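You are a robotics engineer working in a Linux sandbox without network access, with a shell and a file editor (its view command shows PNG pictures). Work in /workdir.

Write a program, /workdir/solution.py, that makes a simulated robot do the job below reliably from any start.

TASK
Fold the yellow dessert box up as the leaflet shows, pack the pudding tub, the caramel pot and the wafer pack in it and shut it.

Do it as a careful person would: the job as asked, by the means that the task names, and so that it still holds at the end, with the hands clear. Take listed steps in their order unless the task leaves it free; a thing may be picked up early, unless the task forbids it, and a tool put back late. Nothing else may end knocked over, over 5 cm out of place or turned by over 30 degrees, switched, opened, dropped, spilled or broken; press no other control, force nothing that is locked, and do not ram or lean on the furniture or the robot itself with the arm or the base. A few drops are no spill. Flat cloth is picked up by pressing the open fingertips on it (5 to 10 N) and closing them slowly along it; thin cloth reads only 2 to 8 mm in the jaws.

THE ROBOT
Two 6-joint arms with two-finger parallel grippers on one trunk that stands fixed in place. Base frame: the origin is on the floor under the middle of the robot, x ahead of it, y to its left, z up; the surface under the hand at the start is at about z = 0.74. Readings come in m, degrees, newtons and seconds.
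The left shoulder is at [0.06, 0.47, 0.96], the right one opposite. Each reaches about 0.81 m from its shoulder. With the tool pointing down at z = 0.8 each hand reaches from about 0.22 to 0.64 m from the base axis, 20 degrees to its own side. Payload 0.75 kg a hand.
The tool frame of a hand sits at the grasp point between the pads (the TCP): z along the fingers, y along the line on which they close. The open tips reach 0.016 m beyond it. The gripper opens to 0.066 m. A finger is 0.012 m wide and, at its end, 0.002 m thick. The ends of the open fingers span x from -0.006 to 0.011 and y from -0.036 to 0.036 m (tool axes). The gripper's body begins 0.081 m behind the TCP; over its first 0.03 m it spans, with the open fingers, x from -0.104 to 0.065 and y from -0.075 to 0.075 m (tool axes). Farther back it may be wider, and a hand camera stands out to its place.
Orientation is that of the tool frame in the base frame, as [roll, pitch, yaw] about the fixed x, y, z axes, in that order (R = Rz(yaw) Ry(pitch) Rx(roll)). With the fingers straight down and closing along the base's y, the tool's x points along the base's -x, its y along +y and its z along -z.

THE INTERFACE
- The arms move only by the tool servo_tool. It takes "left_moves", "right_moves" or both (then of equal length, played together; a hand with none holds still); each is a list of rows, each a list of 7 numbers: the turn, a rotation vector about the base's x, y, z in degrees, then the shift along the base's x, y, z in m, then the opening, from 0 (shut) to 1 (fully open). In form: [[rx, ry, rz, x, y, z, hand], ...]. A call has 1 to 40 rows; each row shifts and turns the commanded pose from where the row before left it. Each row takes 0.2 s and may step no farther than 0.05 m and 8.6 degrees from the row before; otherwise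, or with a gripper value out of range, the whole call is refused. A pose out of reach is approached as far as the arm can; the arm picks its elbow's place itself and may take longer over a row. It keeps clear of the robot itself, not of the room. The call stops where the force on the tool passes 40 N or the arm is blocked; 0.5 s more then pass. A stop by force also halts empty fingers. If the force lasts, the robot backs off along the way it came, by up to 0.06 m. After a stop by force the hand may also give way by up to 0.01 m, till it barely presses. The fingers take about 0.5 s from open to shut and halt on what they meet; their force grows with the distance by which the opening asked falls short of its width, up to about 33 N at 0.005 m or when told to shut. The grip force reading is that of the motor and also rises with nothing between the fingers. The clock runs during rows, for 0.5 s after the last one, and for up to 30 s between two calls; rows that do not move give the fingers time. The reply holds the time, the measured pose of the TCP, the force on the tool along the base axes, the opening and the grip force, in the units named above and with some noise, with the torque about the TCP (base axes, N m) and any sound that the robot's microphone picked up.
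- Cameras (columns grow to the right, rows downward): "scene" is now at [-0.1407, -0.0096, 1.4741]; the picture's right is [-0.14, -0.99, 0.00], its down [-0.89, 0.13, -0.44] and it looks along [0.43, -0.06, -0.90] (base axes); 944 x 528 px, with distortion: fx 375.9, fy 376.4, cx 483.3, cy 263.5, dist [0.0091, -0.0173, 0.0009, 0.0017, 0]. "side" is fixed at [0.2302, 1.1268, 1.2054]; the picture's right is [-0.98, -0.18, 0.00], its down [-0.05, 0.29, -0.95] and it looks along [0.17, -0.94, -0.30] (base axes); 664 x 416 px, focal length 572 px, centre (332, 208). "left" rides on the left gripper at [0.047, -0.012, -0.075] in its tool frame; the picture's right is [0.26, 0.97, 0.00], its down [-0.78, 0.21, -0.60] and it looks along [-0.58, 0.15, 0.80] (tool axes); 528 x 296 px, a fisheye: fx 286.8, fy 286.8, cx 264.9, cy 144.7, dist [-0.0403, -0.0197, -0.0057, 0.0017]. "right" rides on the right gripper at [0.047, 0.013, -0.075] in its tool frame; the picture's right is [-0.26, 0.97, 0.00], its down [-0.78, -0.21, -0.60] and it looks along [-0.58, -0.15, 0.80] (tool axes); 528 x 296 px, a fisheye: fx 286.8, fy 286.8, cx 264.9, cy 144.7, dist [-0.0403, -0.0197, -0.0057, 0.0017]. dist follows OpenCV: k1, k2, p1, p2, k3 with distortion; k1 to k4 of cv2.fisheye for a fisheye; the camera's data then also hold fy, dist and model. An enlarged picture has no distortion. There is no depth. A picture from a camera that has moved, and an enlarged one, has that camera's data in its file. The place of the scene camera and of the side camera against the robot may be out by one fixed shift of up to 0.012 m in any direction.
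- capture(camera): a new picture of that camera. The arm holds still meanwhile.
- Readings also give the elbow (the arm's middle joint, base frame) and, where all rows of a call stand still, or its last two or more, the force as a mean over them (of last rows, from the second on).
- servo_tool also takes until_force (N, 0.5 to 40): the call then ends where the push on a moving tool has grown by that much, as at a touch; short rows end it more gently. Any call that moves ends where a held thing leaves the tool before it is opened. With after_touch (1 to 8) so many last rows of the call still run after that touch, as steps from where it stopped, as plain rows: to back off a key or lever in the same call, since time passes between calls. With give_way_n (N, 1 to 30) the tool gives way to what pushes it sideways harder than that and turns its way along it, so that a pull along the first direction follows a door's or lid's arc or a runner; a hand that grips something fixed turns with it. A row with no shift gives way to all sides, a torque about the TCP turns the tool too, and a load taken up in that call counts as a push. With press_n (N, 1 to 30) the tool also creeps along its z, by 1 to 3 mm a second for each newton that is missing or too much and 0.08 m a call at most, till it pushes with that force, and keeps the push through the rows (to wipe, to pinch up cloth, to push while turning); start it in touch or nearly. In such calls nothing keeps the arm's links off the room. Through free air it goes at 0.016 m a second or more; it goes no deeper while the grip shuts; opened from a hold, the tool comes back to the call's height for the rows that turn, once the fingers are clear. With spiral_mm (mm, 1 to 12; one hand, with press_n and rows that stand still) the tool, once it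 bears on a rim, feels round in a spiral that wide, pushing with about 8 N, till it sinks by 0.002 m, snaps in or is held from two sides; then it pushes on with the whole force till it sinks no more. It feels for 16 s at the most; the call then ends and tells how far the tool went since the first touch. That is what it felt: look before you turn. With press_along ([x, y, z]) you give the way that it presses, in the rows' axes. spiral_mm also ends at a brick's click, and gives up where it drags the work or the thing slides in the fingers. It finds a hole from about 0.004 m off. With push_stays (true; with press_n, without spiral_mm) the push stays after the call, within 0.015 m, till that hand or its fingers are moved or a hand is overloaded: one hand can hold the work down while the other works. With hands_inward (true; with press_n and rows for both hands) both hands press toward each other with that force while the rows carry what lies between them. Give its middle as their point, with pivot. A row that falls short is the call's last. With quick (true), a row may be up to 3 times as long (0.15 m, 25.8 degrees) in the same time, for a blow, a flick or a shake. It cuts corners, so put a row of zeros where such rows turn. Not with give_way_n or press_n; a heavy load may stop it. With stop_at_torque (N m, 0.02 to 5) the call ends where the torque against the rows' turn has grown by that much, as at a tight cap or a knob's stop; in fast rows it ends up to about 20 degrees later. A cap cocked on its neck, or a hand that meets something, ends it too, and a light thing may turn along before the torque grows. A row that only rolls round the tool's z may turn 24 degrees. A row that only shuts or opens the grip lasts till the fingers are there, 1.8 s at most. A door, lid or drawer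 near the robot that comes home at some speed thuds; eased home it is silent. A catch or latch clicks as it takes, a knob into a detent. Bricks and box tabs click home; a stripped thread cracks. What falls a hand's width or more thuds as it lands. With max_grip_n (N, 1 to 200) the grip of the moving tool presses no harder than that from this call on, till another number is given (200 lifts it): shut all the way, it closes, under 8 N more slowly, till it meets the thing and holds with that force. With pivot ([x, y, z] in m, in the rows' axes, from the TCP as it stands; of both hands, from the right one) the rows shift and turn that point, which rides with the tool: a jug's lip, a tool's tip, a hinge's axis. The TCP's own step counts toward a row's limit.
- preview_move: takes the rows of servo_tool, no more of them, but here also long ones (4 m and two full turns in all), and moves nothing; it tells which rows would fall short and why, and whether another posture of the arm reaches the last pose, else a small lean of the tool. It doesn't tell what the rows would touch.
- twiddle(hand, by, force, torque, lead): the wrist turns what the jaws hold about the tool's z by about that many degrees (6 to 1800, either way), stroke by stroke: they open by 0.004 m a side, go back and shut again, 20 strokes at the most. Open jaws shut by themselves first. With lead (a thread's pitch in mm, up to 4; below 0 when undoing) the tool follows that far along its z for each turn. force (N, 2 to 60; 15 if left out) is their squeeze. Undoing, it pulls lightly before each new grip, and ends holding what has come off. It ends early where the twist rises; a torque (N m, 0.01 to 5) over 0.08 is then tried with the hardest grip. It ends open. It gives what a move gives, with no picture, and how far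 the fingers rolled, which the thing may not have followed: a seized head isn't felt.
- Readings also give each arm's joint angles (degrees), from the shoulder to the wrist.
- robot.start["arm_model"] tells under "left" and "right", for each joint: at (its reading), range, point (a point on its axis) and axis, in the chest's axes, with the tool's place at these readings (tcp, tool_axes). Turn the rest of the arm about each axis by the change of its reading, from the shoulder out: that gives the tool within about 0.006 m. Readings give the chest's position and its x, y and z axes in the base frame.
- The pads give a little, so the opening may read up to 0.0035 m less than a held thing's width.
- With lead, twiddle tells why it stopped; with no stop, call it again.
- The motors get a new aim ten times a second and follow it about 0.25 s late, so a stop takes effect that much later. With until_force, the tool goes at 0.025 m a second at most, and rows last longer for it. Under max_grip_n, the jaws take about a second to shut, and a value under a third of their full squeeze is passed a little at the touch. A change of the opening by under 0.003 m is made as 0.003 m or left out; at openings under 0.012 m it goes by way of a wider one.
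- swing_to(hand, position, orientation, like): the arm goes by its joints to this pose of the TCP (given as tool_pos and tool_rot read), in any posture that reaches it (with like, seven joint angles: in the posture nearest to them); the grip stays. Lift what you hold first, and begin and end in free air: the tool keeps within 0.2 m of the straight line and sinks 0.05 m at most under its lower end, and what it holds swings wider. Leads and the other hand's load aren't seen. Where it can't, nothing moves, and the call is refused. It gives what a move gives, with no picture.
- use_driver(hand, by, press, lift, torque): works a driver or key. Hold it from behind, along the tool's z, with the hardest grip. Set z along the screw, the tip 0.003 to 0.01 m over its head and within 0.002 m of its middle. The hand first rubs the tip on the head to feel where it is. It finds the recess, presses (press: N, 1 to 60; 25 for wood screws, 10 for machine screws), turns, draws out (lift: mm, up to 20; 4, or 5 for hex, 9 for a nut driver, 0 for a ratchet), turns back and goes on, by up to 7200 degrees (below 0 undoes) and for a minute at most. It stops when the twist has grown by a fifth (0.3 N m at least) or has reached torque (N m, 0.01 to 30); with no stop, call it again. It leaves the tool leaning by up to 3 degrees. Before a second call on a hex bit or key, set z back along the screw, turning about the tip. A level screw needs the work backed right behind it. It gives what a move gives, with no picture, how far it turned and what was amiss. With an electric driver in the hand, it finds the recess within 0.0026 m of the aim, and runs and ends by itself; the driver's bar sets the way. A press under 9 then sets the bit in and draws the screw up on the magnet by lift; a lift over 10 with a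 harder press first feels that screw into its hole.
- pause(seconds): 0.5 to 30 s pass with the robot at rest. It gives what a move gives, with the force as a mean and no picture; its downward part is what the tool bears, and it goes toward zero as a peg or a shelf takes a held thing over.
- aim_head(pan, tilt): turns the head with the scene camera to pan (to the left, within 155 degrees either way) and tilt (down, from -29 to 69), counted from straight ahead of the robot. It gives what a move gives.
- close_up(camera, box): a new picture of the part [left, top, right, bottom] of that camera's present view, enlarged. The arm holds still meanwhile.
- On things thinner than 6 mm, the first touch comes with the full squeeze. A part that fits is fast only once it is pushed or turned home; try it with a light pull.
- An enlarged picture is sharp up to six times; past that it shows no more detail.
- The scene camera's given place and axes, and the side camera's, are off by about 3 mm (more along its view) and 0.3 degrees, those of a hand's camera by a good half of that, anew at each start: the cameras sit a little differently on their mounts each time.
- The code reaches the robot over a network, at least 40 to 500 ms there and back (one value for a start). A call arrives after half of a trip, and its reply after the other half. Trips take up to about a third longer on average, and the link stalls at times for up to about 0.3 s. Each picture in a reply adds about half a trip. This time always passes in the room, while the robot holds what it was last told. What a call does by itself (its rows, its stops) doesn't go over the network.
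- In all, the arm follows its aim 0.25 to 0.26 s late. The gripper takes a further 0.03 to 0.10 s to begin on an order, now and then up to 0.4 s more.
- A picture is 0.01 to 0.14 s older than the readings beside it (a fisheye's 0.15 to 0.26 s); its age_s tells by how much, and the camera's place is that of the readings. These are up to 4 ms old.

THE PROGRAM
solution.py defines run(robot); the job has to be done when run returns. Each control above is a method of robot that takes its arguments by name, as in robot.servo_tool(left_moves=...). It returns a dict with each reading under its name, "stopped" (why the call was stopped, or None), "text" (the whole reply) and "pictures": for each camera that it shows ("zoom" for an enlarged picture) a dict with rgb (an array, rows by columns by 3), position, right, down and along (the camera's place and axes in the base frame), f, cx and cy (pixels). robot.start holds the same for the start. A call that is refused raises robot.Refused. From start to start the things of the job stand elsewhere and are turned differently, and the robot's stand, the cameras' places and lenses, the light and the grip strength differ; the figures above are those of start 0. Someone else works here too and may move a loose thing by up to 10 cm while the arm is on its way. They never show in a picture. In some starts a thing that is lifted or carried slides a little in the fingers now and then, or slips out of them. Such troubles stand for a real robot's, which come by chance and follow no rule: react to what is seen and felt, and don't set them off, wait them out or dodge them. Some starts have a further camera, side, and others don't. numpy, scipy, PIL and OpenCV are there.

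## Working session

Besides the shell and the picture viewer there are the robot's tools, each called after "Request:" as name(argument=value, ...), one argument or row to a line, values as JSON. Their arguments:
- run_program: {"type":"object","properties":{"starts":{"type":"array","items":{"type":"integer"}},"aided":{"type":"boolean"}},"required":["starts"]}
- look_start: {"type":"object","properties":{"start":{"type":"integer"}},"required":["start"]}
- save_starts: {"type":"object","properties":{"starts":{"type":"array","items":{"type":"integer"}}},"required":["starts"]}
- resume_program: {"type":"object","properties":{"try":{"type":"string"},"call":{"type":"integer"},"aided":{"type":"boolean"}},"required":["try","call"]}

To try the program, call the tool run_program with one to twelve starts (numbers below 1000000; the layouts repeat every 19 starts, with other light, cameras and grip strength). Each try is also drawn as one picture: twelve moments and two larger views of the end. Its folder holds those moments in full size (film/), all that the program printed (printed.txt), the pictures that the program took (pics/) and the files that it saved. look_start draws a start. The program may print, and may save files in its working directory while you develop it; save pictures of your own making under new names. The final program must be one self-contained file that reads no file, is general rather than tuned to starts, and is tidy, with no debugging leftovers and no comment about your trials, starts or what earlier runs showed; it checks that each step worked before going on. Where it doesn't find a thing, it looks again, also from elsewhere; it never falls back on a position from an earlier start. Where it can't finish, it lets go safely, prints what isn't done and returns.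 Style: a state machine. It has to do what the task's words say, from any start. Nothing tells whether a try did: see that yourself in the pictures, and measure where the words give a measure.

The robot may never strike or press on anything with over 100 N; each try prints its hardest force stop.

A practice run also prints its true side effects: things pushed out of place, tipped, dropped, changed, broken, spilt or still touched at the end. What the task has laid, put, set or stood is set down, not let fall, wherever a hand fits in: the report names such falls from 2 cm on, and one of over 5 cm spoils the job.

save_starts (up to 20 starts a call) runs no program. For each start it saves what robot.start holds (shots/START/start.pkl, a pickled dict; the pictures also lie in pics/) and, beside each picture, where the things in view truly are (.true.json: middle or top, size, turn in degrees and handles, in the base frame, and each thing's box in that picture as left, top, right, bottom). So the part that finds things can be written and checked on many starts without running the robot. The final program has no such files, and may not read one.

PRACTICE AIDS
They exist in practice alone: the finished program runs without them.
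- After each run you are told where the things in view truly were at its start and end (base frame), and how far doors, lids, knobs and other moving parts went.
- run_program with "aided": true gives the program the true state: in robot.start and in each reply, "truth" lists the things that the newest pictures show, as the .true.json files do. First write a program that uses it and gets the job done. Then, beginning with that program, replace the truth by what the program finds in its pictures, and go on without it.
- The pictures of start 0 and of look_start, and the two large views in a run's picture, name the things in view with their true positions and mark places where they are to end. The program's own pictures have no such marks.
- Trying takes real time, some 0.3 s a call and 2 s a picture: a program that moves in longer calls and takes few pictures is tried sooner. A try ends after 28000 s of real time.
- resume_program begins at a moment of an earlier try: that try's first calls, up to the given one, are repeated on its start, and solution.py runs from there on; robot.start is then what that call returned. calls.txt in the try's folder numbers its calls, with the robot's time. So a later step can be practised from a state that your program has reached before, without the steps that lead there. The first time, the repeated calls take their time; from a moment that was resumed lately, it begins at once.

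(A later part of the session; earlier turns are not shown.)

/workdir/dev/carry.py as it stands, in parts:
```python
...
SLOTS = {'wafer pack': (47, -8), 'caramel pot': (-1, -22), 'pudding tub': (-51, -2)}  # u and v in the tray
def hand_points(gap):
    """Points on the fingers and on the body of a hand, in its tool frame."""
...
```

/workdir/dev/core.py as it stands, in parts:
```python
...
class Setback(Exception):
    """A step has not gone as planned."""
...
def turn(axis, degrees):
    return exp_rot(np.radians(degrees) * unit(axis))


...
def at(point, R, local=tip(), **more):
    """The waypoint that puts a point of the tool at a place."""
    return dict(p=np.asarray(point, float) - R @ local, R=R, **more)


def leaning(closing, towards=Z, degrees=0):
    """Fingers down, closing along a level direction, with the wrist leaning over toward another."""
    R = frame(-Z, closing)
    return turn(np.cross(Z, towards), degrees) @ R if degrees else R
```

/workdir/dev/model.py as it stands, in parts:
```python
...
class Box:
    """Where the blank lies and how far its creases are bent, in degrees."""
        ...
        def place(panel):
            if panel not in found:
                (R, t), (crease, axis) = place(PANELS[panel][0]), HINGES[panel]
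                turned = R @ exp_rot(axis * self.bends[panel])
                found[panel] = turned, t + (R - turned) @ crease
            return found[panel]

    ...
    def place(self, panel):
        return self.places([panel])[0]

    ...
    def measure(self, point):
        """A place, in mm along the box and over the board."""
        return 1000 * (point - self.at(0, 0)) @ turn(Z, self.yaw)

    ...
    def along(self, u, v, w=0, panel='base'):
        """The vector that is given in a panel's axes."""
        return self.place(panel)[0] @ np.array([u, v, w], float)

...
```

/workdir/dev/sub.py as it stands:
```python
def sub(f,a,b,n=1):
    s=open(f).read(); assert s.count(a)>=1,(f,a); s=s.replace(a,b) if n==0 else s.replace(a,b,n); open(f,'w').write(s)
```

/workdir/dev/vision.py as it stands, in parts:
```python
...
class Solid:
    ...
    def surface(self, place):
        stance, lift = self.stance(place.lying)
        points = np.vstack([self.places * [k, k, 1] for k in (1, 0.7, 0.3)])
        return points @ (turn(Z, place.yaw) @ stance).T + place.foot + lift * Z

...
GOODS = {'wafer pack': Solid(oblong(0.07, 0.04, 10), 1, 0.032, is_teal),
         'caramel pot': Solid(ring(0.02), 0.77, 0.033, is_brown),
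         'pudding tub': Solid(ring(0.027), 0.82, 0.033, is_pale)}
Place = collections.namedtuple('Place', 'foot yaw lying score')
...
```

View /tmp/m.png

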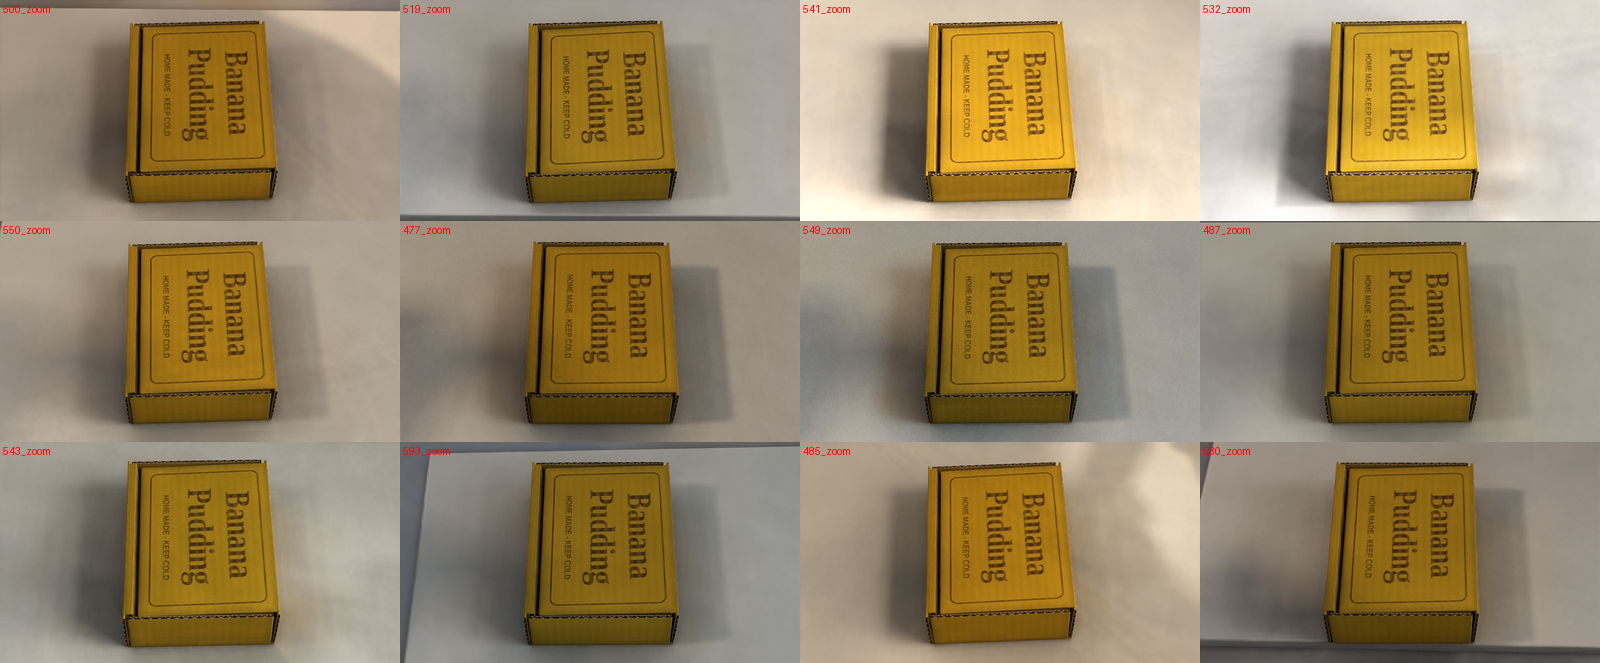

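View /workdir/runs/087_start132/film.png

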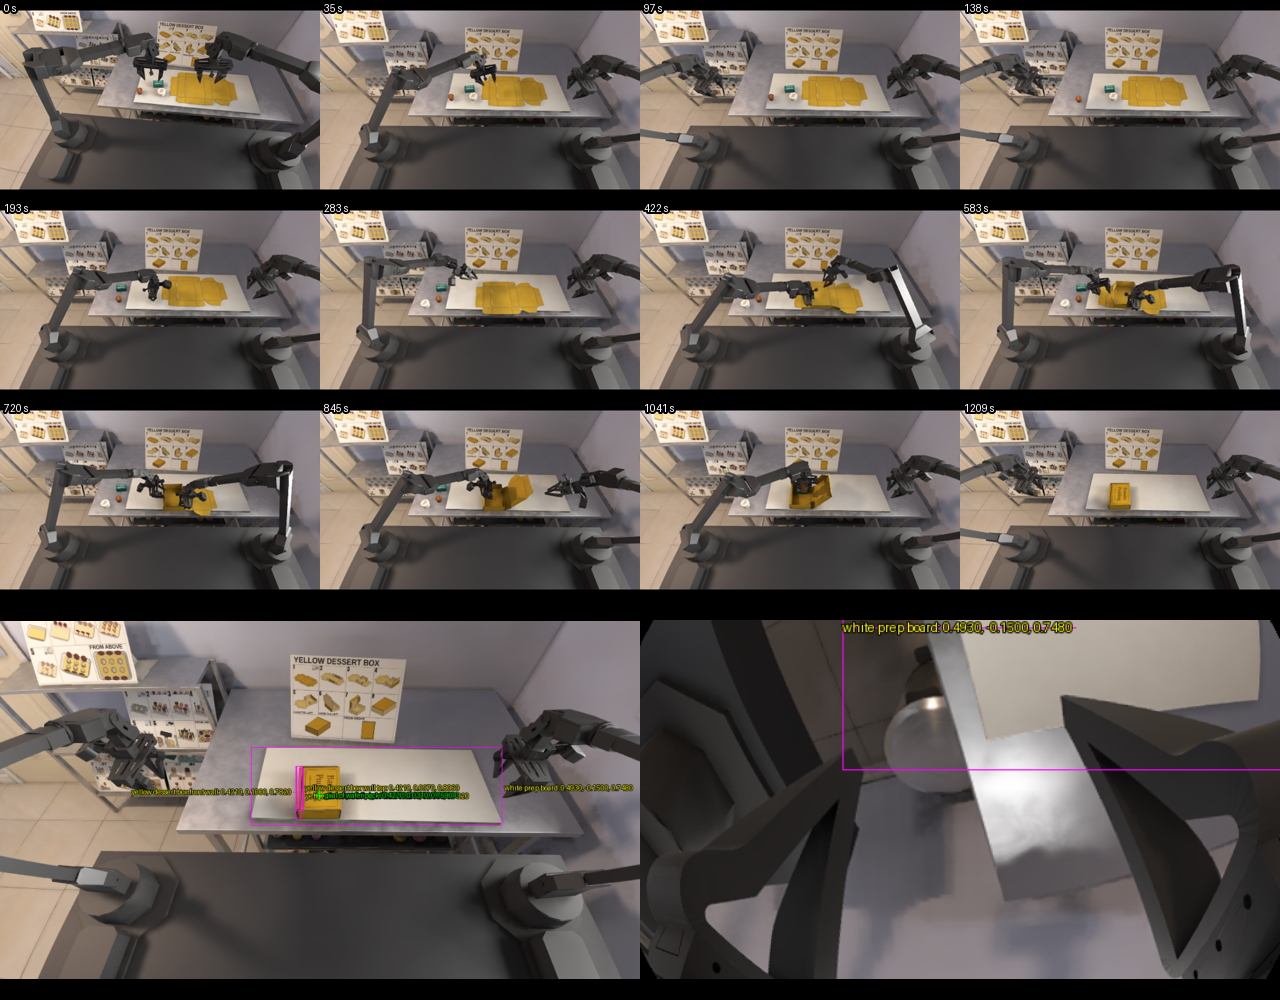

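```bash
cd /workdir/dev; mkdir -p v087; cp core.py model.py vision.py eyes.py act.py carry.py job.py v087/
cat > /tmp/c.py <<'EOF'
import sys; sys.path.insert(0,'/workdir/dev')
from off import *
def rate(order):
    box=Box(0.39,-0.005,0,{**{(p,s):90 for p in('side','front ear','back ear','wing') for s in(-1,1)},'front':90,'rim':85,'inner':95,'back':33,'lid':18,'flap':56})
    placed={}; out=[]
    for name,(u,v,tw) in order.items():
        s=GOODS[name]; foot=box.at(u,v,3)
        R=turn(Z,tw)@(leaning(Y,-X,8) if s.round else leaning(-X,Y,10)); p=at(foot+0.009*Z,R)['p']
        g=s.width+0.009
        fi=np.array([(0.0025+x*min(0.0055+0.34*d,0.027),k*(g/2+y*min(0.002+0.37*d,0.021)),0.016-d) for d in np.arange(0,0.09,0.001) for x in np.linspace(-1,1,15) for y in(0,1) for k in(-1,1)])
        H=np.vstack([fi,hand_points(g)])@R.T+p; L=(H-box.at(0,0))*1000; low=L[L[:,2]<51]
        me=Place(foot,90,False,1); ms=s.surface(me)
        r=f"{name[:7]}: front {58.5-low[:,1].max():.1f} side {90-np.abs(low[:,0]).max():.1f} box {1000*cKDTree(box.surface()[box.surface()[:,2]>0.77]).query(H)[0].min():.1f}"
        for k,pl in placed.items():
            t=cKDTree(GOODS[k].surface(pl)); r+=f" | {k[:3]} hand {1000*t.query(H)[0].min():.1f} body {1000*t.query(ms)[0].min():.1f}"
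        placed[name]=me; print('  ',r)
for o in ({'wafer pack':(47,-8,0),'caramel pot':(-1,-22,0),'pudding tub':(-51,-2,0)},
          {'pudding tub':(-51,2,0),'caramel pot':(-3,-24,-20),'wafer pack':(47,6,0)},
          {'pudding tub':(-51,3,0),'caramel pot':(-4,-25,-25),'wafer pack':(47,7,0)}): print(o); rate(o)
EOF
python /tmp/c.py 2>&1 | tail -14; grep -n "SLOTS" *.py | grep -v "^e[0-9]\|_v[0-9]"
```

```text
{'wafer pack': (47, -8, 0), 'caramel pot': (-1, -22, 0), 'pudding tub': (-51, -2, 0)}
   wafer p: front 39.2 side 0.6 box 3.0
   caramel: front 38.5 side 63.6 box 19.6 | waf hand 18.0 body 8.4
   pudding: front 11.5 side 13.6 box 12.5 | waf hand 67.1 body 51.5 | car hand 21.8 body 7.3
{'pudding tub': (-51, 2, 0), 'caramel pot': (-3, -24, -20), 'wafer pack': (47, 6, 0)}
   pudding: front 7.5 side 13.6 box 9.9
   caramel: front 34.3 side 48.7 box 12.8 | pud hand 11.7 body 8.4
   wafer p: front 25.2 side 0.6 box 3.2 | pud hand 34.0 body 51.5 | car hand 5.9 body 10.4
{'pudding tub': (-51, 3, 0), 'caramel pot': (-4, -25, -25), 'wafer pack': (47, 7, 0)}
   pudding: front 6.5 side 13.6 box 8.9
   caramel: front 34.7 side 45.2 box 13.2 | pud hand 13.2 body 8.5
   wafer p: front 24.2 side 0.6 box 3.2 | pud hand 34.0 body 51.5 | car hand 8.1 body 11.6
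carry.py:5:SLOTS = {'wafer pack': (47, -8), 'caramel pot': (-1, -22), 'pudding tub': (-51, -2)}  # u and v in the tray
carry.py:99:        foot = box.at(*SLOTS[self.name], 3)
job.py:128:        return not place.lying and (extent < (84, 52)).all() and np.linalg.norm(self.box.measure(place.foot)[:2] - SLOTS[name]) < 12
```

```bash
cd /workdir/dev; md5sum ../solution.py final_v2.txt; cat carry.py
```

```text
b9e7ebf17e4c23741ea5ebf585991c7e  ../solution.py
b9e7ebf17e4c23741ea5ebf585991c7e  final_v2.txt


# ---- Carrying ----

SLOTS = {'wafer pack': (47, -8), 'caramel pot': (-1, -22), 'pudding tub': (-51, -2)}  # u and v in the tray


def hand_points(gap):
    """Points on the fingers and on the body of a hand, in its tool frame."""
    fingers = [(0.0025 + x * min(0.0055 + 0.34 * d, 0.027), s * (gap / 2 + y * min(0.002 + 0.37 * d, 0.021)), 0.016 - d)
               for d in np.arange(0, 0.09, 0.006) for x in (-1, -0.5, 0, 0.5, 1) for y in (0, 1) for s in (-1, 1)]
    blocks = (((-0.03, 0.035), (-0.075, 0.075), (-0.102, -0.081)), ((-0.104, -0.03), (-0.024, 0.024), (-0.15, -0.095)),
              ((0.035, 0.065), (-0.03, 0.03), (-0.1, -0.066)))
    body = [p for block in blocks for p in itertools.product(*(np.linspace(a, b, int((b - a) / 0.012) + 2) for a, b in block))]
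    return np.array(fingers + body)


class Transfer:
    """Moving one of the three things with the left hand."""

    def __init__(self, rig, name):
        self.rig, self.arm, self.name = rig, rig.left, name
        self.solid, self.place = GOODS[name], rig.goods[name]
        others = [GOODS[other].surface(place) for other, place in rig.goods.items() if other != name]
        self.obstacles = np.vstack([rig.box.surface(), *others])
        self.tree = cKDTree(self.obstacles)
        stance, self.lift = self.solid.stance(self.place.lying)
        self.righting = turn(Z, self.place.yaw) @ stance.T @ turn(Z, -self.place.yaw)
        self.hands = {gap: hand_points(gap) for gap in (min(self.solid.width + more, FULL_GAP) for more in (0.026, 0.014))}
        self.grip_point = tip() - 0.006 * Z * self.place.lying
        self.grip_height = self.solid.height / 2 if self.place.lying else 0.009

    def taking(self, R, foot=None, **more):
        foot = self.place.foot if foot is None else foot
        return at(foot + (self.lift if self.place.lying else self.grip_height) * Z, R, self.grip_point, **more)

    def putting(self, R, foot, **more):
        return at(foot + self.grip_height * Z, R, self.grip_point, **more)

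    def clearance(self, pose, gap):
        """How far, up to 0.012 m, the hand keeps from the box and the other things; 0 if it meets the board or the robot."""
        points = self.hands[gap] @ pose['R'].T + pose['p']
        ground = np.where(points[:, 0] < 0.205, 0.845, self.rig.floor(points, 0.006))
        return min(self.tree.query(points[points[:, 2] > ground + 0.012], distance_upper_bound=0.012)[0].min(), 0.012,
                   0.012 * ((points[:, 2] - ground).min() > 0.002))

    def joints(self, pose, near=None):
        """The joint angles for a pose if it is well within reach, else None."""
        chain = self.arm.chain
        if chain.slack(pose['p'], pose['R']) < 0.008:
            return None
        q, miss = chain.posture(pose['p'], pose['R']) if near is None else chain.solve(pose['p'], pose['R'], near, 100)
        return q if miss < 1e-4 and abs(q[5]) < 2.9 and abs(q[3]) < 1.6 and 0.35 < q[4] < 2.1 else None

    def grasps(self, choices):
        """Of the choices (cost, tool axes, anything), those that the hand has room and reach for, the best first."""
        choices = [(cost + 600 * max(0.04 - self.arm.chain.slack(**self.taking(R)), 0), R, more) for cost, R, more in choices]
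        rated = [(cost + 4000 * (0.012 - room) + 500 * (FULL_GAP - gap), R, gap, more) for cost, R, more in choices for gap in self.hands
                 if (room := self.clearance(self.taking(R), gap)) > 0.004]
        for _, R, gap, more in sorted(rated, key=lambda r: r[0]):
            if (q := self.joints(self.taking(R))) is not None:
                yield R, gap, q, more

    def spots(self):
        """Free places on the board or the table beyond the room that the folding takes, the nearest first."""
        rig, radius = self.rig, self.solid.radius
        spots = level_grid(np.arange(0.29, 0.56, 0.01), np.arange(rig.room() + radius + 0.012, 0.42, 0.01), 0).reshape(-1, 3)
        spots[:, 2], local = rig.floor(spots), rig.on_board(spots)
        outside = (np.abs(local) - BOARD_HALF).max(1)
        firm = (outside < -radius - 0.005) | ((local[:, 1] > BOARD_HALF[1] + 0.055) & (np.abs(local[:, 0]) < BOARD_HALF[0] - 0.02))
        free = cKDTree(self.obstacles[:, :2]).query(spots[:, :2])[0]
        brink = rig.table_end - local[:, 1]
        cost = np.linalg.norm(spots - self.place.foot, axis=1) + 0.03 * (outside > 0)
        cost += 3 * np.maximum(radius + 0.04 - free, 0) + 10 * np.maximum(radius + 0.02 - brink, 0)
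        good = firm & (brink > 0.033) & (free > radius + 0.02)
        return spots[good][cost[good].argsort()]

    def set_aside(self):
        """Stand the thing on a free spot; False if there is no way to."""
        yaw, choices = self.place.yaw, []
        for closing in range(0, 360, 15) if self.solid.round and not self.place.lying else (yaw + 90, yaw - 90):
            for lean in (45, 38, 52) if self.place.lying else (0, 12, -12, 24, -24, 34, -34, 45, -45):
                towards = turn(Z, yaw if self.place.lying else closing + 90) @ X
                choices.append((abs(lean - 45 * self.place.lying), leaning(turn(Z, closing) @ X, towards, lean), None))
        spots = self.spots()
        for R, gap, q, _ in itertools.islice(self.grasps(choices), 6):
            for spot, swivel in itertools.product(np.vstack([spots[:5], spots[5:150:5]]), (0, -30, 30, -60, 60, -90, 90)):
                end = self.putting(turn(Z, swivel) @ self.righting @ R, spot)
                if self.clearance(end, min(self.hands)) > 0.01 and self.joints(end, q) is not None:
                    self.move(R, gap, spot, end['R'])
                    return True
        return False

    def pack(self):
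        """Stand the thing in its place in the tray; False if there is no way to."""
        if self.place.lying:
            return False
        box, choices = self.rig.box, []
        foot = box.at(*SLOTS[self.name], 3)
        for flip in 1, -1:
            R = leaning(box.along(0, flip), box.along(-1, 0), 8) if self.solid.round else leaning(box.along(-flip, 0), box.along(0, 1), 10)
            if self.joints(self.putting(R, foot)) is not None:
                swivels = range(-90, 91, 15) if self.solid.round else [(self.place.yaw - box.yaw) % 180 + k for k in (-270, -90, 90)]
                choices += [(abs(swivel) / 10 + 3 * (flip < 0), turn(Z, swivel) @ R, R) for swivel in swivels if abs(swivel) < 150]
        for R, gap, q, R_end in self.grasps(choices):
            if self.joints(self.putting(R_end, foot), q) is not None:
                self.move(R, gap, foot, R_end)
                return True
        return False

    def move(self, R, gap, foot, R_end):
        """Take the thing and stand it at a place, or put it back if the way there is barred."""
        self.take(R, gap)
        origin, R = self.place.foot, self.arm.R
        try:
            self.carry(origin, foot, R_end)
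        except Setback:
            if self.holds():
                self.carry(self.arm.p + self.arm.R @ self.grip_point - self.grip_height * Z, origin, R)
            raise
        finally:
            self.release()
        self.rig.goods[self.name] = self.place._replace(foot=foot, lying=False, yaw=self.place.yaw + np.degrees(log_rot(R_end @ R.T)[2]))

    def holds(self):
        return self.solid.width - 0.013 < self.rig.gap(self.arm) < self.solid.width + 0.004

    def take(self, R, gap):
        """Look once more from just above the thing, and take it by its sides."""
        rig, arm = self.rig, self.arm
        over = self.height_near(self.place.foot, self.place.foot[2] + self.lift + self.solid.radius) - self.place.foot[2] + 0.015
        rig.go(arm, self.taking(R, self.place.foot + over * Z + 0.012 * R[:, 0], gap=FULL_GAP), height=0.12, wait=4)
        seen = rig.find_again(rig.hand_picture(arm), self.name, 0.012, 0.42)
        if not seen or np.linalg.norm(seen.foot - self.place.foot) > 0.012:
            del rig.goods[self.name]
            raise Setback(f'the {self.name} is no longer where it was')
        if not self.solid.round:
            R = turn(Z, (seen.yaw - self.place.yaw + 90) % 180 - 90) @ R
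        self.place = seen
        rig.move(arm, self.taking(R, seen.foot + (over - 0.012) * Z, gap=gap))
        rig.settle(arm)
        rig.move(arm, self.taking(R), step=0.012)
        rig.settle(arm, within=0.0015)
        rig.move(arm, dict(gap=0, rows=1), wait=4, max_grip_n=5)
        arm.load = self.name

    def height_near(self, point, least):
        """The top of what stands round a place."""
        near = np.linalg.norm((self.obstacles - point)[:, :2], axis=1) < self.solid.radius + 0.035
        return self.obstacles[near, 2].max(initial=least)

    def carry(self, start, end, R_end):
        """Carry the thing low, but so high over what stands in the way that it may slip a little, and set it down."""
        rig, arm, R = self.rig, self.arm, self.arm.R
        if not self.holds():
            raise Setback(f'the fingers missed the {self.name}')
        shares, swivel = np.linspace(0, 1, int(np.linalg.norm(end - start) / 0.02) + 2), log_rot(R_end @ R.T)
        feet = start + shares[:, None] * (end - start)
        heights = [self.height_near(foot, rig.floor(foot, 0.06) - 0.01) + (0.04 if self.place.lying else 0.03) for foot in feet]
        feet[:, 2] = [max(heights[max(i - 1, 0):i + 2]) for i in range(len(feet))]
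        rig.move(arm, *[self.putting(exp_rot(swivel * t) @ R, foot) for t, foot in zip(shares, feet)], step=0.022)
        rig.settle(arm)
        rig.move(arm, self.putting(R_end, end - 0.001 * Z), step=0.01, wait=1)
        rig.settle(arm, within=0.002, tries=2)

    def release(self):
        arm = self.arm
        arm.load = None
        self.rig.move(arm, dict(gap=self.solid.width + 0.009, rows=1), dict(rows=4), dict(p=arm.p - 0.03 * arm.R[:, 2], step=0.012))
```

```bash
cd /workdir/dev; sed -n 1,175p job.py
```

```text
# ---- Job ----

class GiveUp(Exception):
    """A step has failed too often."""


SIDES = [('side', NEAR), ('side', FAR)]
FRONT_EARS = [('front ear', FAR), ('front ear', NEAR)]
BACK_EARS = [('back ear', FAR), ('back ear', NEAR)]
WINGS = [('wing', NEAR), ('wing', FAR)]


class Job(Eyes):
    """The state machine. A state judges by the last look whether its step is done, and then returns the next state.
    Otherwise it acts and returns nothing: the hands let go, the robot looks, and the same state judges again."""

    NEED_ROOM = 'overhang', 'bring_front_near', 'fold_front_ears', 'raise_front_wall', 'bring_tray_near'

    def __init__(self, robot):
        super().__init__(robot)
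        self.state, self.interrupted = 'survey', None
        self.tries, self.reviewed = collections.Counter(), False

    def work(self):
        try:
            while self.state != 'done':
                self.step()
            print('The box is folded, packed and shut.')
        except GiveUp as reason:
            print(f'Not done: {self.state.replace("_", " ")} and all that follows ({reason}).')
            with contextlib.suppress(Setback):
                self.withdraw()

    def step(self):
        """Run the present state once. After a setback, or a picture that makes no sense, it is run again on a new look."""
        try:
            if not self.reviewed:
                self.review()
            if self.state in self.NEED_ROOM and self.in_the_way():
                self.state, self.interrupted = 'clear_space', self.state
            self.reviewed = False
            following = getattr(self, self.state)()
            if following:
                self.state, self.reviewed = following, True
        except (Setback, ValueError, IndexError, cv2.error) as setback:
            print(f'{self.state}: {setback}')
            self.attempt('recover', 25)

    def attempt(self, what, limit=4):
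        """Count a try at something, and tell how many went before it."""
        self.tries[what] += 1
        if self.tries[what] > limit:
            raise GiveUp(f'{limit} tries to {what} were not enough')
        return self.tries[what] - 1

    def withdraw(self):
        with contextlib.suppress(Setback):
            let_go(self, self.left, self.right)
        park(self, self.left, self.right)

    def review(self):
        """Take the hands away and see how things stand."""
        self.withdraw()
        if self.board:
            self.look_at_box()
            if self.state in ('survey', 'clear_space', 'pack', *self.NEED_ROOM):
                self.look_at_goods()

    def slack_creases(self, creases, least):
        """Those of the creases that are bent by less than they should be."""
        return [crease for crease in creases if self.box.bends[crease] < least]

    def middle(self, y):
        """The x of the board's middle line at a y."""
        return self.board.foot[0] - np.tan(np.radians(self.board.yaw)) * (y - self.board.foot[1])

    def overhanging(self):
        """The side that can be reached from below when it sticks out over the board's edge."""
        return NEAR if self.middle(-0.075) > 0.426 else FAR

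    def is_at(self, goal, dx, dy, turned=5):
        return abs(self.box.x - goal.x) < dx and abs(self.box.y - goal.y) < dy and abs(self.box.yaw - goal.yaw) < turned

    def station(self, x, y):
        """The box at a working place, but farther off if the board is, and then farther left to stay in the left hand's reach."""
        farther = max(self.middle(y) - 0.465, 0)
        return Box(x + farther, y + 0.9 * farther, 0, self.box.bends)

    def edge_station(self):
        """The blank with one side out over the board's edge."""
        middle = self.middle(-0.075)
        x = np.clip(0.405, middle - 0.058, middle - 0.04) if self.overhanging() == NEAR else np.clip(0.445, middle + 0.042, middle + 0.05)
        return Box(x, -0.075 - 1.2 * max(x - 0.405, 0), self.board.yaw, self.box.bends)

    def back_station(self):
        """The box at the place where the right hand reaches all of its lid."""
        return Box(max(0.41, self.middle(-0.07) - 0.08), -0.067, 1, self.box.bends)

    def packing_station(self):
        """The tray at the place where the left hand reaches all of its inside."""
        return self.station(0.39, -0.005)

    def room(self):
        """The y up to which the folding takes room."""
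        return self.station(0.4, -0.022).y + 0.21

    def in_the_way(self):
        return [name for name, place in self.goods.items()
                if GOODS[name].surface(place)[:, 1].min() < self.room() and not self.is_in_tray(place)]

    def overhangs(self, roughly=False):
        """Whether the blank is at the board's edge; the more tries that has taken, the less exact it has to be."""
        ease = max(self.tries['slide the blank over the edge'] / 3, 1) + roughly
        far_enough = abs(self.on_board(self.box.at(0, 0))[0]) > (0.031 if roughly else 0.034)
        return far_enough and self.is_at(self.edge_station(), 0.007 * ease, 0.014 * ease, 3 * ease)

    def is_rolled(self):
        return self.box.bends['front'] > 76 and self.box.bends['rim'] + self.box.bends['inner'] > 150

    def is_in_tray(self, place):
        return self.box.bends['rim'] > 45 and (np.abs(self.box.measure(place.foot)[:2]) < (90, 66)).all()

    def is_packed(self, name):
        place = self.goods[name]
        extent = np.abs(self.box.measure(GOODS[name].surface(place))[:, :2]).max(0)
        return not place.lying and (extent < (84, 52)).all() and np.linalg.norm(self.box.measure(place.foot)[:2] - SLOTS[name]) < 12

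    def is_tucked(self):
        """Only a flap that is behind the front wall holds the lid this low."""
        return self.box.bends['back'] > 78 and self.box.bends['back'] + self.box.bends['lid'] > 160

    def set_aside(self, names):
        """Set one of these things aside, or else one that stands close to them. If there is no way to, they are looked for anew."""
        distance = {name: np.linalg.norm(place.foot - self.goods[names[0]].foot) for name, place in self.goods.items()}
        close = [name for name in sorted(distance, key=distance.get) if name not in names and distance[name] < 0.12]
        if not any(Transfer(self, name).set_aside() for name in names + close):
            del self.goods[names[0]]
            raise Setback(f'there is no way to take the {names[0]}')

    def slide_blank(self, goal):
        """Slide the blank by its base, or turn it by its lid if it is mainly askew."""
        if self.is_at(goal, 0.02, 0.025, 90) and abs(self.box.yaw - goal.yaw) > 3:
            drag(self, Box(self.box.x, self.box.y, goal.yaw, self.box.bends), -190)
        else:
            drag(self, goal, -10)

    # The states, in their order.

    def survey(self):
        if self.board:
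            return 'clear_space'
        self.attempt('find the box')
        self.search_blank()
        self.calibrate()
        self.look_at_board()

    def clear_space(self):
        """The three things must not stand where the blank is slid and folded."""
        if not self.in_the_way():
            return self.interrupted or 'overhang'
        self.attempt('clear space', 12)
        self.set_aside(sorted(self.in_the_way(), key=lambda name: -self.goods[name].foot[1]))

    def overhang(self):
        """Flat card cannot be taken off the board, so one side is slid out over the board's edge."""
        if self.overhangs():
            return 'calibrate_again'
        self.attempt('slide the blank over the edge', 9)
        self.slide_blank(self.edge_station())

    def calibrate_again(self):
        """The blank now lies where the hands will work, which is where their errors matter."""
        if self.loose:
```

```bash
cd /workdir/dev; sed -n 175,400p job.py; grep -n "GOODS =" -A4 *.py | head -20; grep -n "SLOTS" *.py
```

```text
        if self.loose:
            return 'prime_side'
        self.attempt('calibrate', 3)
        self.calibrate()
        self.look_at_board()
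        self.loose = list(SIDES)

    def prime_side(self):
        s = -self.overhanging()
        if self.box.bends['side', s] > 5:
            return 'fold_sides'
        if not self.overhangs(roughly=True):
            return 'overhang'
        prime_side(self, s, 38 + 5 * self.attempt('bend a side up'))

    def fold_sides(self):
        self.loose = SIDES + FRONT_EARS + BACK_EARS
        sides = self.slack_creases(SIDES, 66)
        if not sides:
            return 'fold_back_ears'
        s = self.overhanging() if len(sides) > 1 else sides[0][1]
        if s == self.overhanging() and self.box.bends['side', s] < 5 and not self.overhangs(roughly=True):
            return 'overhang'
        more = 3 * self.attempt(f'fold side {s}')
        hold(self, self.left, -20, 40, 28)
        fold_side(self, s, (10 if s == NEAR else 15) + more)

    def fold_back_ears(self):
        if not (ears := self.slack_creases(BACK_EARS, 64)):
            return 'bring_front_near'
        self.attempt('fold the back ears')
        hold(self, self.left, -20, 40, 28)
        for ear in ears:
            fold_ear(self, self.right, ear, 15, 3)

    def bring_front_near(self):
        goal, ease = self.station(0.4, -0.022), max(self.tries['slide the blank to the left'] / 3, 1)
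        if self.is_at(goal, 0.008 * ease, 0.01 * ease, 5 * ease):
            return 'fold_front_ears'
        self.attempt('slide the blank to the left', 6)
        self.slide_blank(goal)

    def fold_front_ears(self):
        if not (ears := self.slack_creases(FRONT_EARS, 64)):
            return 'stand_far_side'
        squeeze = 2 + self.attempt('fold the front ears')
        hold(self, self.right, 0, -38, 26, towards=(0, -1))
        for ear in ears:
            fold_ear(self, self.left, ear, 22 if ear[1] == FAR else 15, squeeze)

    def stand_far_side(self):
        """A side that leans out would let its ear jam the inner wall."""
        if self.box.bends['side', FAR] > 72 or self.tries['stand the far side up']:
            return 'raise_front_wall'
        self.attempt('stand the far side up')
        hold(self, self.right, 0, -38, 26, towards=(0, -1))
        grip_side(self, self.left, FAR, 25)

    def raise_front_wall(self):
        self.loose = SIDES + FRONT_EARS + BACK_EARS + ['front', 'rim', 'inner']
        if self.box.bends['front'] > 28:
            return 'roll_front_wall'
        self.attempt('raise the front wall')
        raise_front(self)

    def roll_front_wall(self):
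        if self.is_rolled():
            return 'seat_tabs'
        self.attempt('roll the inner wall')
        self.heard = ''
        roll_front(self)

    def seat_tabs(self):
        """The rim is pressed level, and once more and harder unless both tabs have been heard to click."""
        if not self.is_rolled():
            return 'roll_front_wall'
        if self.tries['seat the tabs'] >= (1 if self.heard.count('click') > 1 else 2):
            self.box.bends.update({'front': 90, 'rim': 85, 'inner': 95, **dict.fromkeys(SIDES + FRONT_EARS, 90)})
            self.loose = BACK_EARS + ['back', 'lid']
            return 'bring_back_near'
        press_rim(self, 20, 15 + 6 * self.attempt('seat the tabs'))

    def bring_back_near(self):
        if self.is_at(self.back_station(), 0.012, 0.015, 4):
            return 'fold_wings' if self.box.bends['back'] + max(self.box.bends['lid'], 0) > 18 else 'square_back_ears'
        self.attempt('slide the tray to the right', 12)
        slide_tray(self, self.back_station())

    def square_back_ears(self):
        """An ear that stands out over the back wall would jam it."""
        ears = self.slack_creases(BACK_EARS, 87)
        if not ears or self.tries['square the back ears'] > self.tries['raise the back wall']:
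            return 'raise_back_wall'
        self.attempt('square the back ears', 5)
        press_rim(self, 35, 15)
        for ear in ears:
            fold_ear(self, self.right, ear, 15, 4)

    def raise_back_wall(self):
        if self.box.bends['back'] > 18:
            return 'bring_back_near'
        if self.slack_creases(BACK_EARS, 87) and self.tries['square the back ears'] <= self.tries['raise the back wall']:
            return 'square_back_ears'
        self.attempt('raise the back wall')
        raise_back(self)

    def fold_wings(self):
        self.loose = ['back', 'lid', 'flap', *WINGS]
        if not (wings := self.slack_creases(WINGS, 80)):
            return 'fold_flap'
        if not self.is_at(self.back_station(), 0.015, 0.025):
            return 'bring_back_near'
        s = wings[0][1]
        tried = self.attempt(f'fold wing {s}', 7)
        hold(self, self.left, 0, -12, 22, towards=(0, 1), force=22, gap=0.06)
        if self.box.bends['wing', s] < 40:
            turn_wing(self, s)
        else:
            pinch_wing(self, s, 2 + 3 * min(tried, 3))

    def fold_flap(self):
        if self.box.bends['flap'] > 46:
            return 'bring_tray_near'
        fold_flap(self, 112 + 5 * self.attempt('fold the flap'))

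    def bring_tray_near(self):
        if self.is_at(self.packing_station(), 0.01, 0.01, 6):
            return 'pack'
        self.attempt('slide the tray to the left', 9)
        slide_tray(self, self.packing_station())

    def pack(self):
        if not self.is_at(self.packing_station(), 0.018, 0.018, 8):
            return 'bring_tray_near'
        for name in GOODS:
            if name not in self.goods:
                raise Setback(f'the {name} is nowhere to be seen')
            if not self.is_packed(name):
                self.attempt(f'pack the {name}', 6)
                if not Transfer(self, name).pack():
                    self.set_aside([name])
                return None
        return 'shut_lid'

    def shut_lid(self):
        self.loose = ['back', 'lid', 'flap']
        if self.is_tucked():
            return 'press_lid_home'
        if not self.is_at(self.packing_station(), 0.02, 0.02, 8) and self.box.bends['back'] + self.box.bends['lid'] < 100:
            self.attempt('slide the tray back')
            return slide_tray(self, self.packing_station())
        self.attempt('shut the lid')
        press_rim(self, 35, 10)
        raise_lid(self)
        self.move(self.left, dict(force=0 * Z, rows=2), dict(p=self.left.p + 0.04 * Y + 0.025 * Z))
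        park(self, self.left)
        self.look_at_box()
        if self.box.bends['back'] < 80 or (self.pose(self.right)[0] - self.right.p)[2] > 0.012:
            raise Setback('the fingers did not get astride of the lid')
        tuck_flap(self)
        press_lid(self, 15)

    def press_lid_home(self):
        if not self.is_tucked():
            return 'shut_lid'
        if lid_is_flush(self.close_up(self.box.corners()), self.box):
            return 'done'
        press_lid(self, min(15 + 3 * self.attempt('press the lid home', 8), 24))


def run(robot):
    Job(robot).work()
vision.py:275:GOODS = {'wafer pack': Solid(oblong(0.07, 0.04, 10), 1, 0.032, is_teal),
vision.py-276-         'caramel pot': Solid(ring(0.02), 0.77, 0.033, is_brown),
vision.py-277-         'pudding tub': Solid(ring(0.027), 0.82, 0.033, is_pale)}
vision.py-278-Place = collections.namedtuple('Place', 'foot yaw lying score')
vision.py-279-
carry.py:5:SLOTS = {'wafer pack': (47, -8), 'caramel pot': (-1, -22), 'pudding tub': (-51, -2)}  # u and v in the tray
carry.py:99:        foot = box.at(*SLOTS[self.name], 3)
job.py:128:        return not place.lying and (extent < (84, 52)).all() and np.linalg.norm(self.box.measure(place.foot)[:2] - SLOTS[name]) < 12
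```

```bash
cd /workdir/dev; cat sub.py dry.sh b.sh final.sh
```

```text
def sub(f,a,b,n=1):
    s=open(f).read(); assert s.count(a)>=1,(f,a); s=s.replace(a,b) if n==0 else s.replace(a,b,n); open(f,'w').write(s)
#!/bin/bash
cd /workdir/dev; echo $1 | tr ' ' '\n' | xargs -P2 -I{} sh -c 'OMP_NUM_THREADS=1 DRYRUN=1 python fake.py {} > /tmp/dry{}.txt 2>&1'; for k in $1; do echo "-- $k"; uniq /tmp/dry$k.txt | cut -c1-220 | head -${N:-20}; done
#!/bin/bash
# b.sh 'python settings' : build the dev solution
cd /workdir/dev; echo "$1" > /tmp/set.py; cat core.py model.py vision.py eyes.py act.py carry.py job.py dbg.py /tmp/set.py > ../solution.py; python -m pyflakes ../solution.py 2>/dev/null | head; python -c "compile(open('../solution.py').read(),'s','exec')"
#!/bin/bash
cd /workdir/dev; cat core.py model.py vision.py eyes.py act.py carry.py job.py > ../solution.py; python -m pyflakes ../solution.py 2>/dev/null | head; python -c "compile(open('../solution.py').read(),'s','exec')"; wc ../solution.py
```

```bash
cd /workdir/dev; PYTHONPATH=. python - <<'E'
from sub import sub
sub('carry.py',"SLOTS = {'wafer pack': (47, -8), 'caramel pot': (-1, -22), 'pudding tub': (-51, -2)}  # u and v in the tray",
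"""# In the order of packing: u and v in the tray, and the degrees by which the hand is turned to keep its fingers clear there.
Slot = collections.namedtuple('Slot', 'middle twist')
SLOTS = {'pudding tub': Slot((-51, 3), 0), 'caramel pot': Slot((-4, -25), -25), 'wafer pack': Slot((47, 7), 0)}""")
sub('carry.py',"""        box, choices = self.rig.box, []
        foot = box.at(*SLOTS[self.name], 3)
""","""        box, slot, choices = self.rig.box, SLOTS[self.name], []
        foot = box.at(*slot.middle, 3)
""")
sub('carry.py',"""box.along(0, 1), 10)
            if self.joints""","""box.along(0, 1), 10)
            R = turn(Z, slot.twist) @ R
            if self.joints""")
sub('job.py',"""        place = self.goods[name]
        extent = np.abs(self.box.measure(GOODS[name].surface(place))[:, :2]).max(0)
        return not place.lying and (extent < (84, 52)).all() and np.linalg.norm(self.box.measure(place.foot)[:2] - SLOTS[name]) < 12
""","""        place = self.goods[name]
        extent = np.abs(self.box.measure(GOODS[name].surface(place))[:, :2]).max(0)
        off = np.linalg.norm(self.box.measure(place.foot)[:2] - SLOTS[name].middle)
        return not place.lying and (extent < (84, 52)).all() and off < 12
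""")
sub('job.py',"""        for name in GOODS:
            if name not in self.goods:
                raise Setback(f'the {name} is nowhere""","""        for name in SLOTS:
            if name not in self.goods:
                raise Setback(f'the {name} is nowhere""")
E
grep -n "SLOTS\|GOODS" *.py | grep -v "^an\|^e[0-9]" | head -40; grep -n "def look_at_goods" -A32 eyes.py
```

```text
carry.py:7:SLOTS = {'pudding tub': Slot((-51, 3), 0), 'caramel pot': Slot((-4, -25), -25), 'wafer pack': Slot((47, 7), 0)}
carry.py:25:        self.solid, self.place = GOODS[name], rig.goods[name]
carry.py:26:        others = [GOODS[other].surface(place) for other, place in rig.goods.items() if other != name]
carry.py:100:        box, slot, choices = self.rig.box, SLOTS[self.name], []
dbg.py:108:            if not s.goods: s.goods={k:Place(np.r_[t['centre'][:2],t['foot_top_z'][0]],90 if t['tilt']>45 else t['yaw'],t['tilt']>45,1) for k,t in s.T.items() if k in GOODS}
dbg.py:111:        new=[s.tell(k,p) for k,p in s.goods.items() if k not in old or np.linalg.norm(p.foot-old[k])>0.002 or s.state=='pack']+[k+' MISSING' for k in GOODS if k not in s.goods]
dbg.py:157:        G={k:cKDTree(GOODS[k].surface(p)) for k,p in s.goods.items() if not(arm.load or s.state in('pack','clear_space'))}
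eyes.py:85:        solid = GOODS[name]
eyes.py:99:            return np.where(height == self.floor(xy, GOODS[name].width / 2 - 0.006), height, np.nan)
eyes.py:107:            if GOODS[name].round and place.score < 0.68:
eyes.py:118:        found = {name: name in self.goods and self.find_again(view, name) or self.find_anywhere(view, name, xs, ys) for name in GOODS}
job.py:111:                if GOODS[name].surface(place)[:, 1].min() < self.room() and not self.is_in_tray(place)]
job.py:127:        extent = np.abs(self.box.measure(GOODS[name].surface(place))[:, :2]).max(0)
job.py:128:        off = np.linalg.norm(self.box.measure(place.foot)[:2] - SLOTS[name].middle)
job.py:310:        for name in SLOTS:
vision.py:275:GOODS = {'wafer pack': Solid(oblong(0.07, 0.04, 10), 1, 0.032, is_teal),
113:    def look_at_goods(self):
114-        """Find the three things, with the left hand's camera if the scene camera doesn't show one."""
115-        x, y, _ = self.board.foot
116-        xs, ys = np.arange(x - 0.22, x + 0.22, 0.004), np.arange(self.box.y - 0.07, y + self.table_end, 0.004)
117-        view = self.close_up(np.vstack([level_grid(xs[[0, -1]], ys[[0, -1]], z).reshape(-1, 3) for z in (TABLE_TOP, BOARD_TOP + 0.04)]))
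118-        found = {name: name in self.goods and self.find_again(view, name) or self.find_anywhere(view, name, xs, ys) for name in GOODS}
119-        for y in np.linspace(max(self.box.y + 0.05, 0), ys[-1] - 0.05, 3):
120-            if all(found.values()):
121-                break
122-            self.go(self.left, dict(p=np.array([0.4, y, 0.97]), R=leaning(-X, Y, 37)), wait=6)
123-            view = self.hand_picture(self.left)
124-            found = {name: place or self.find_anywhere(view, name, xs, ys) for name, place in found.items()}
125-        park(self, self.left)
126-        self.goods = {name: place for name, place in found.items() if place}
```

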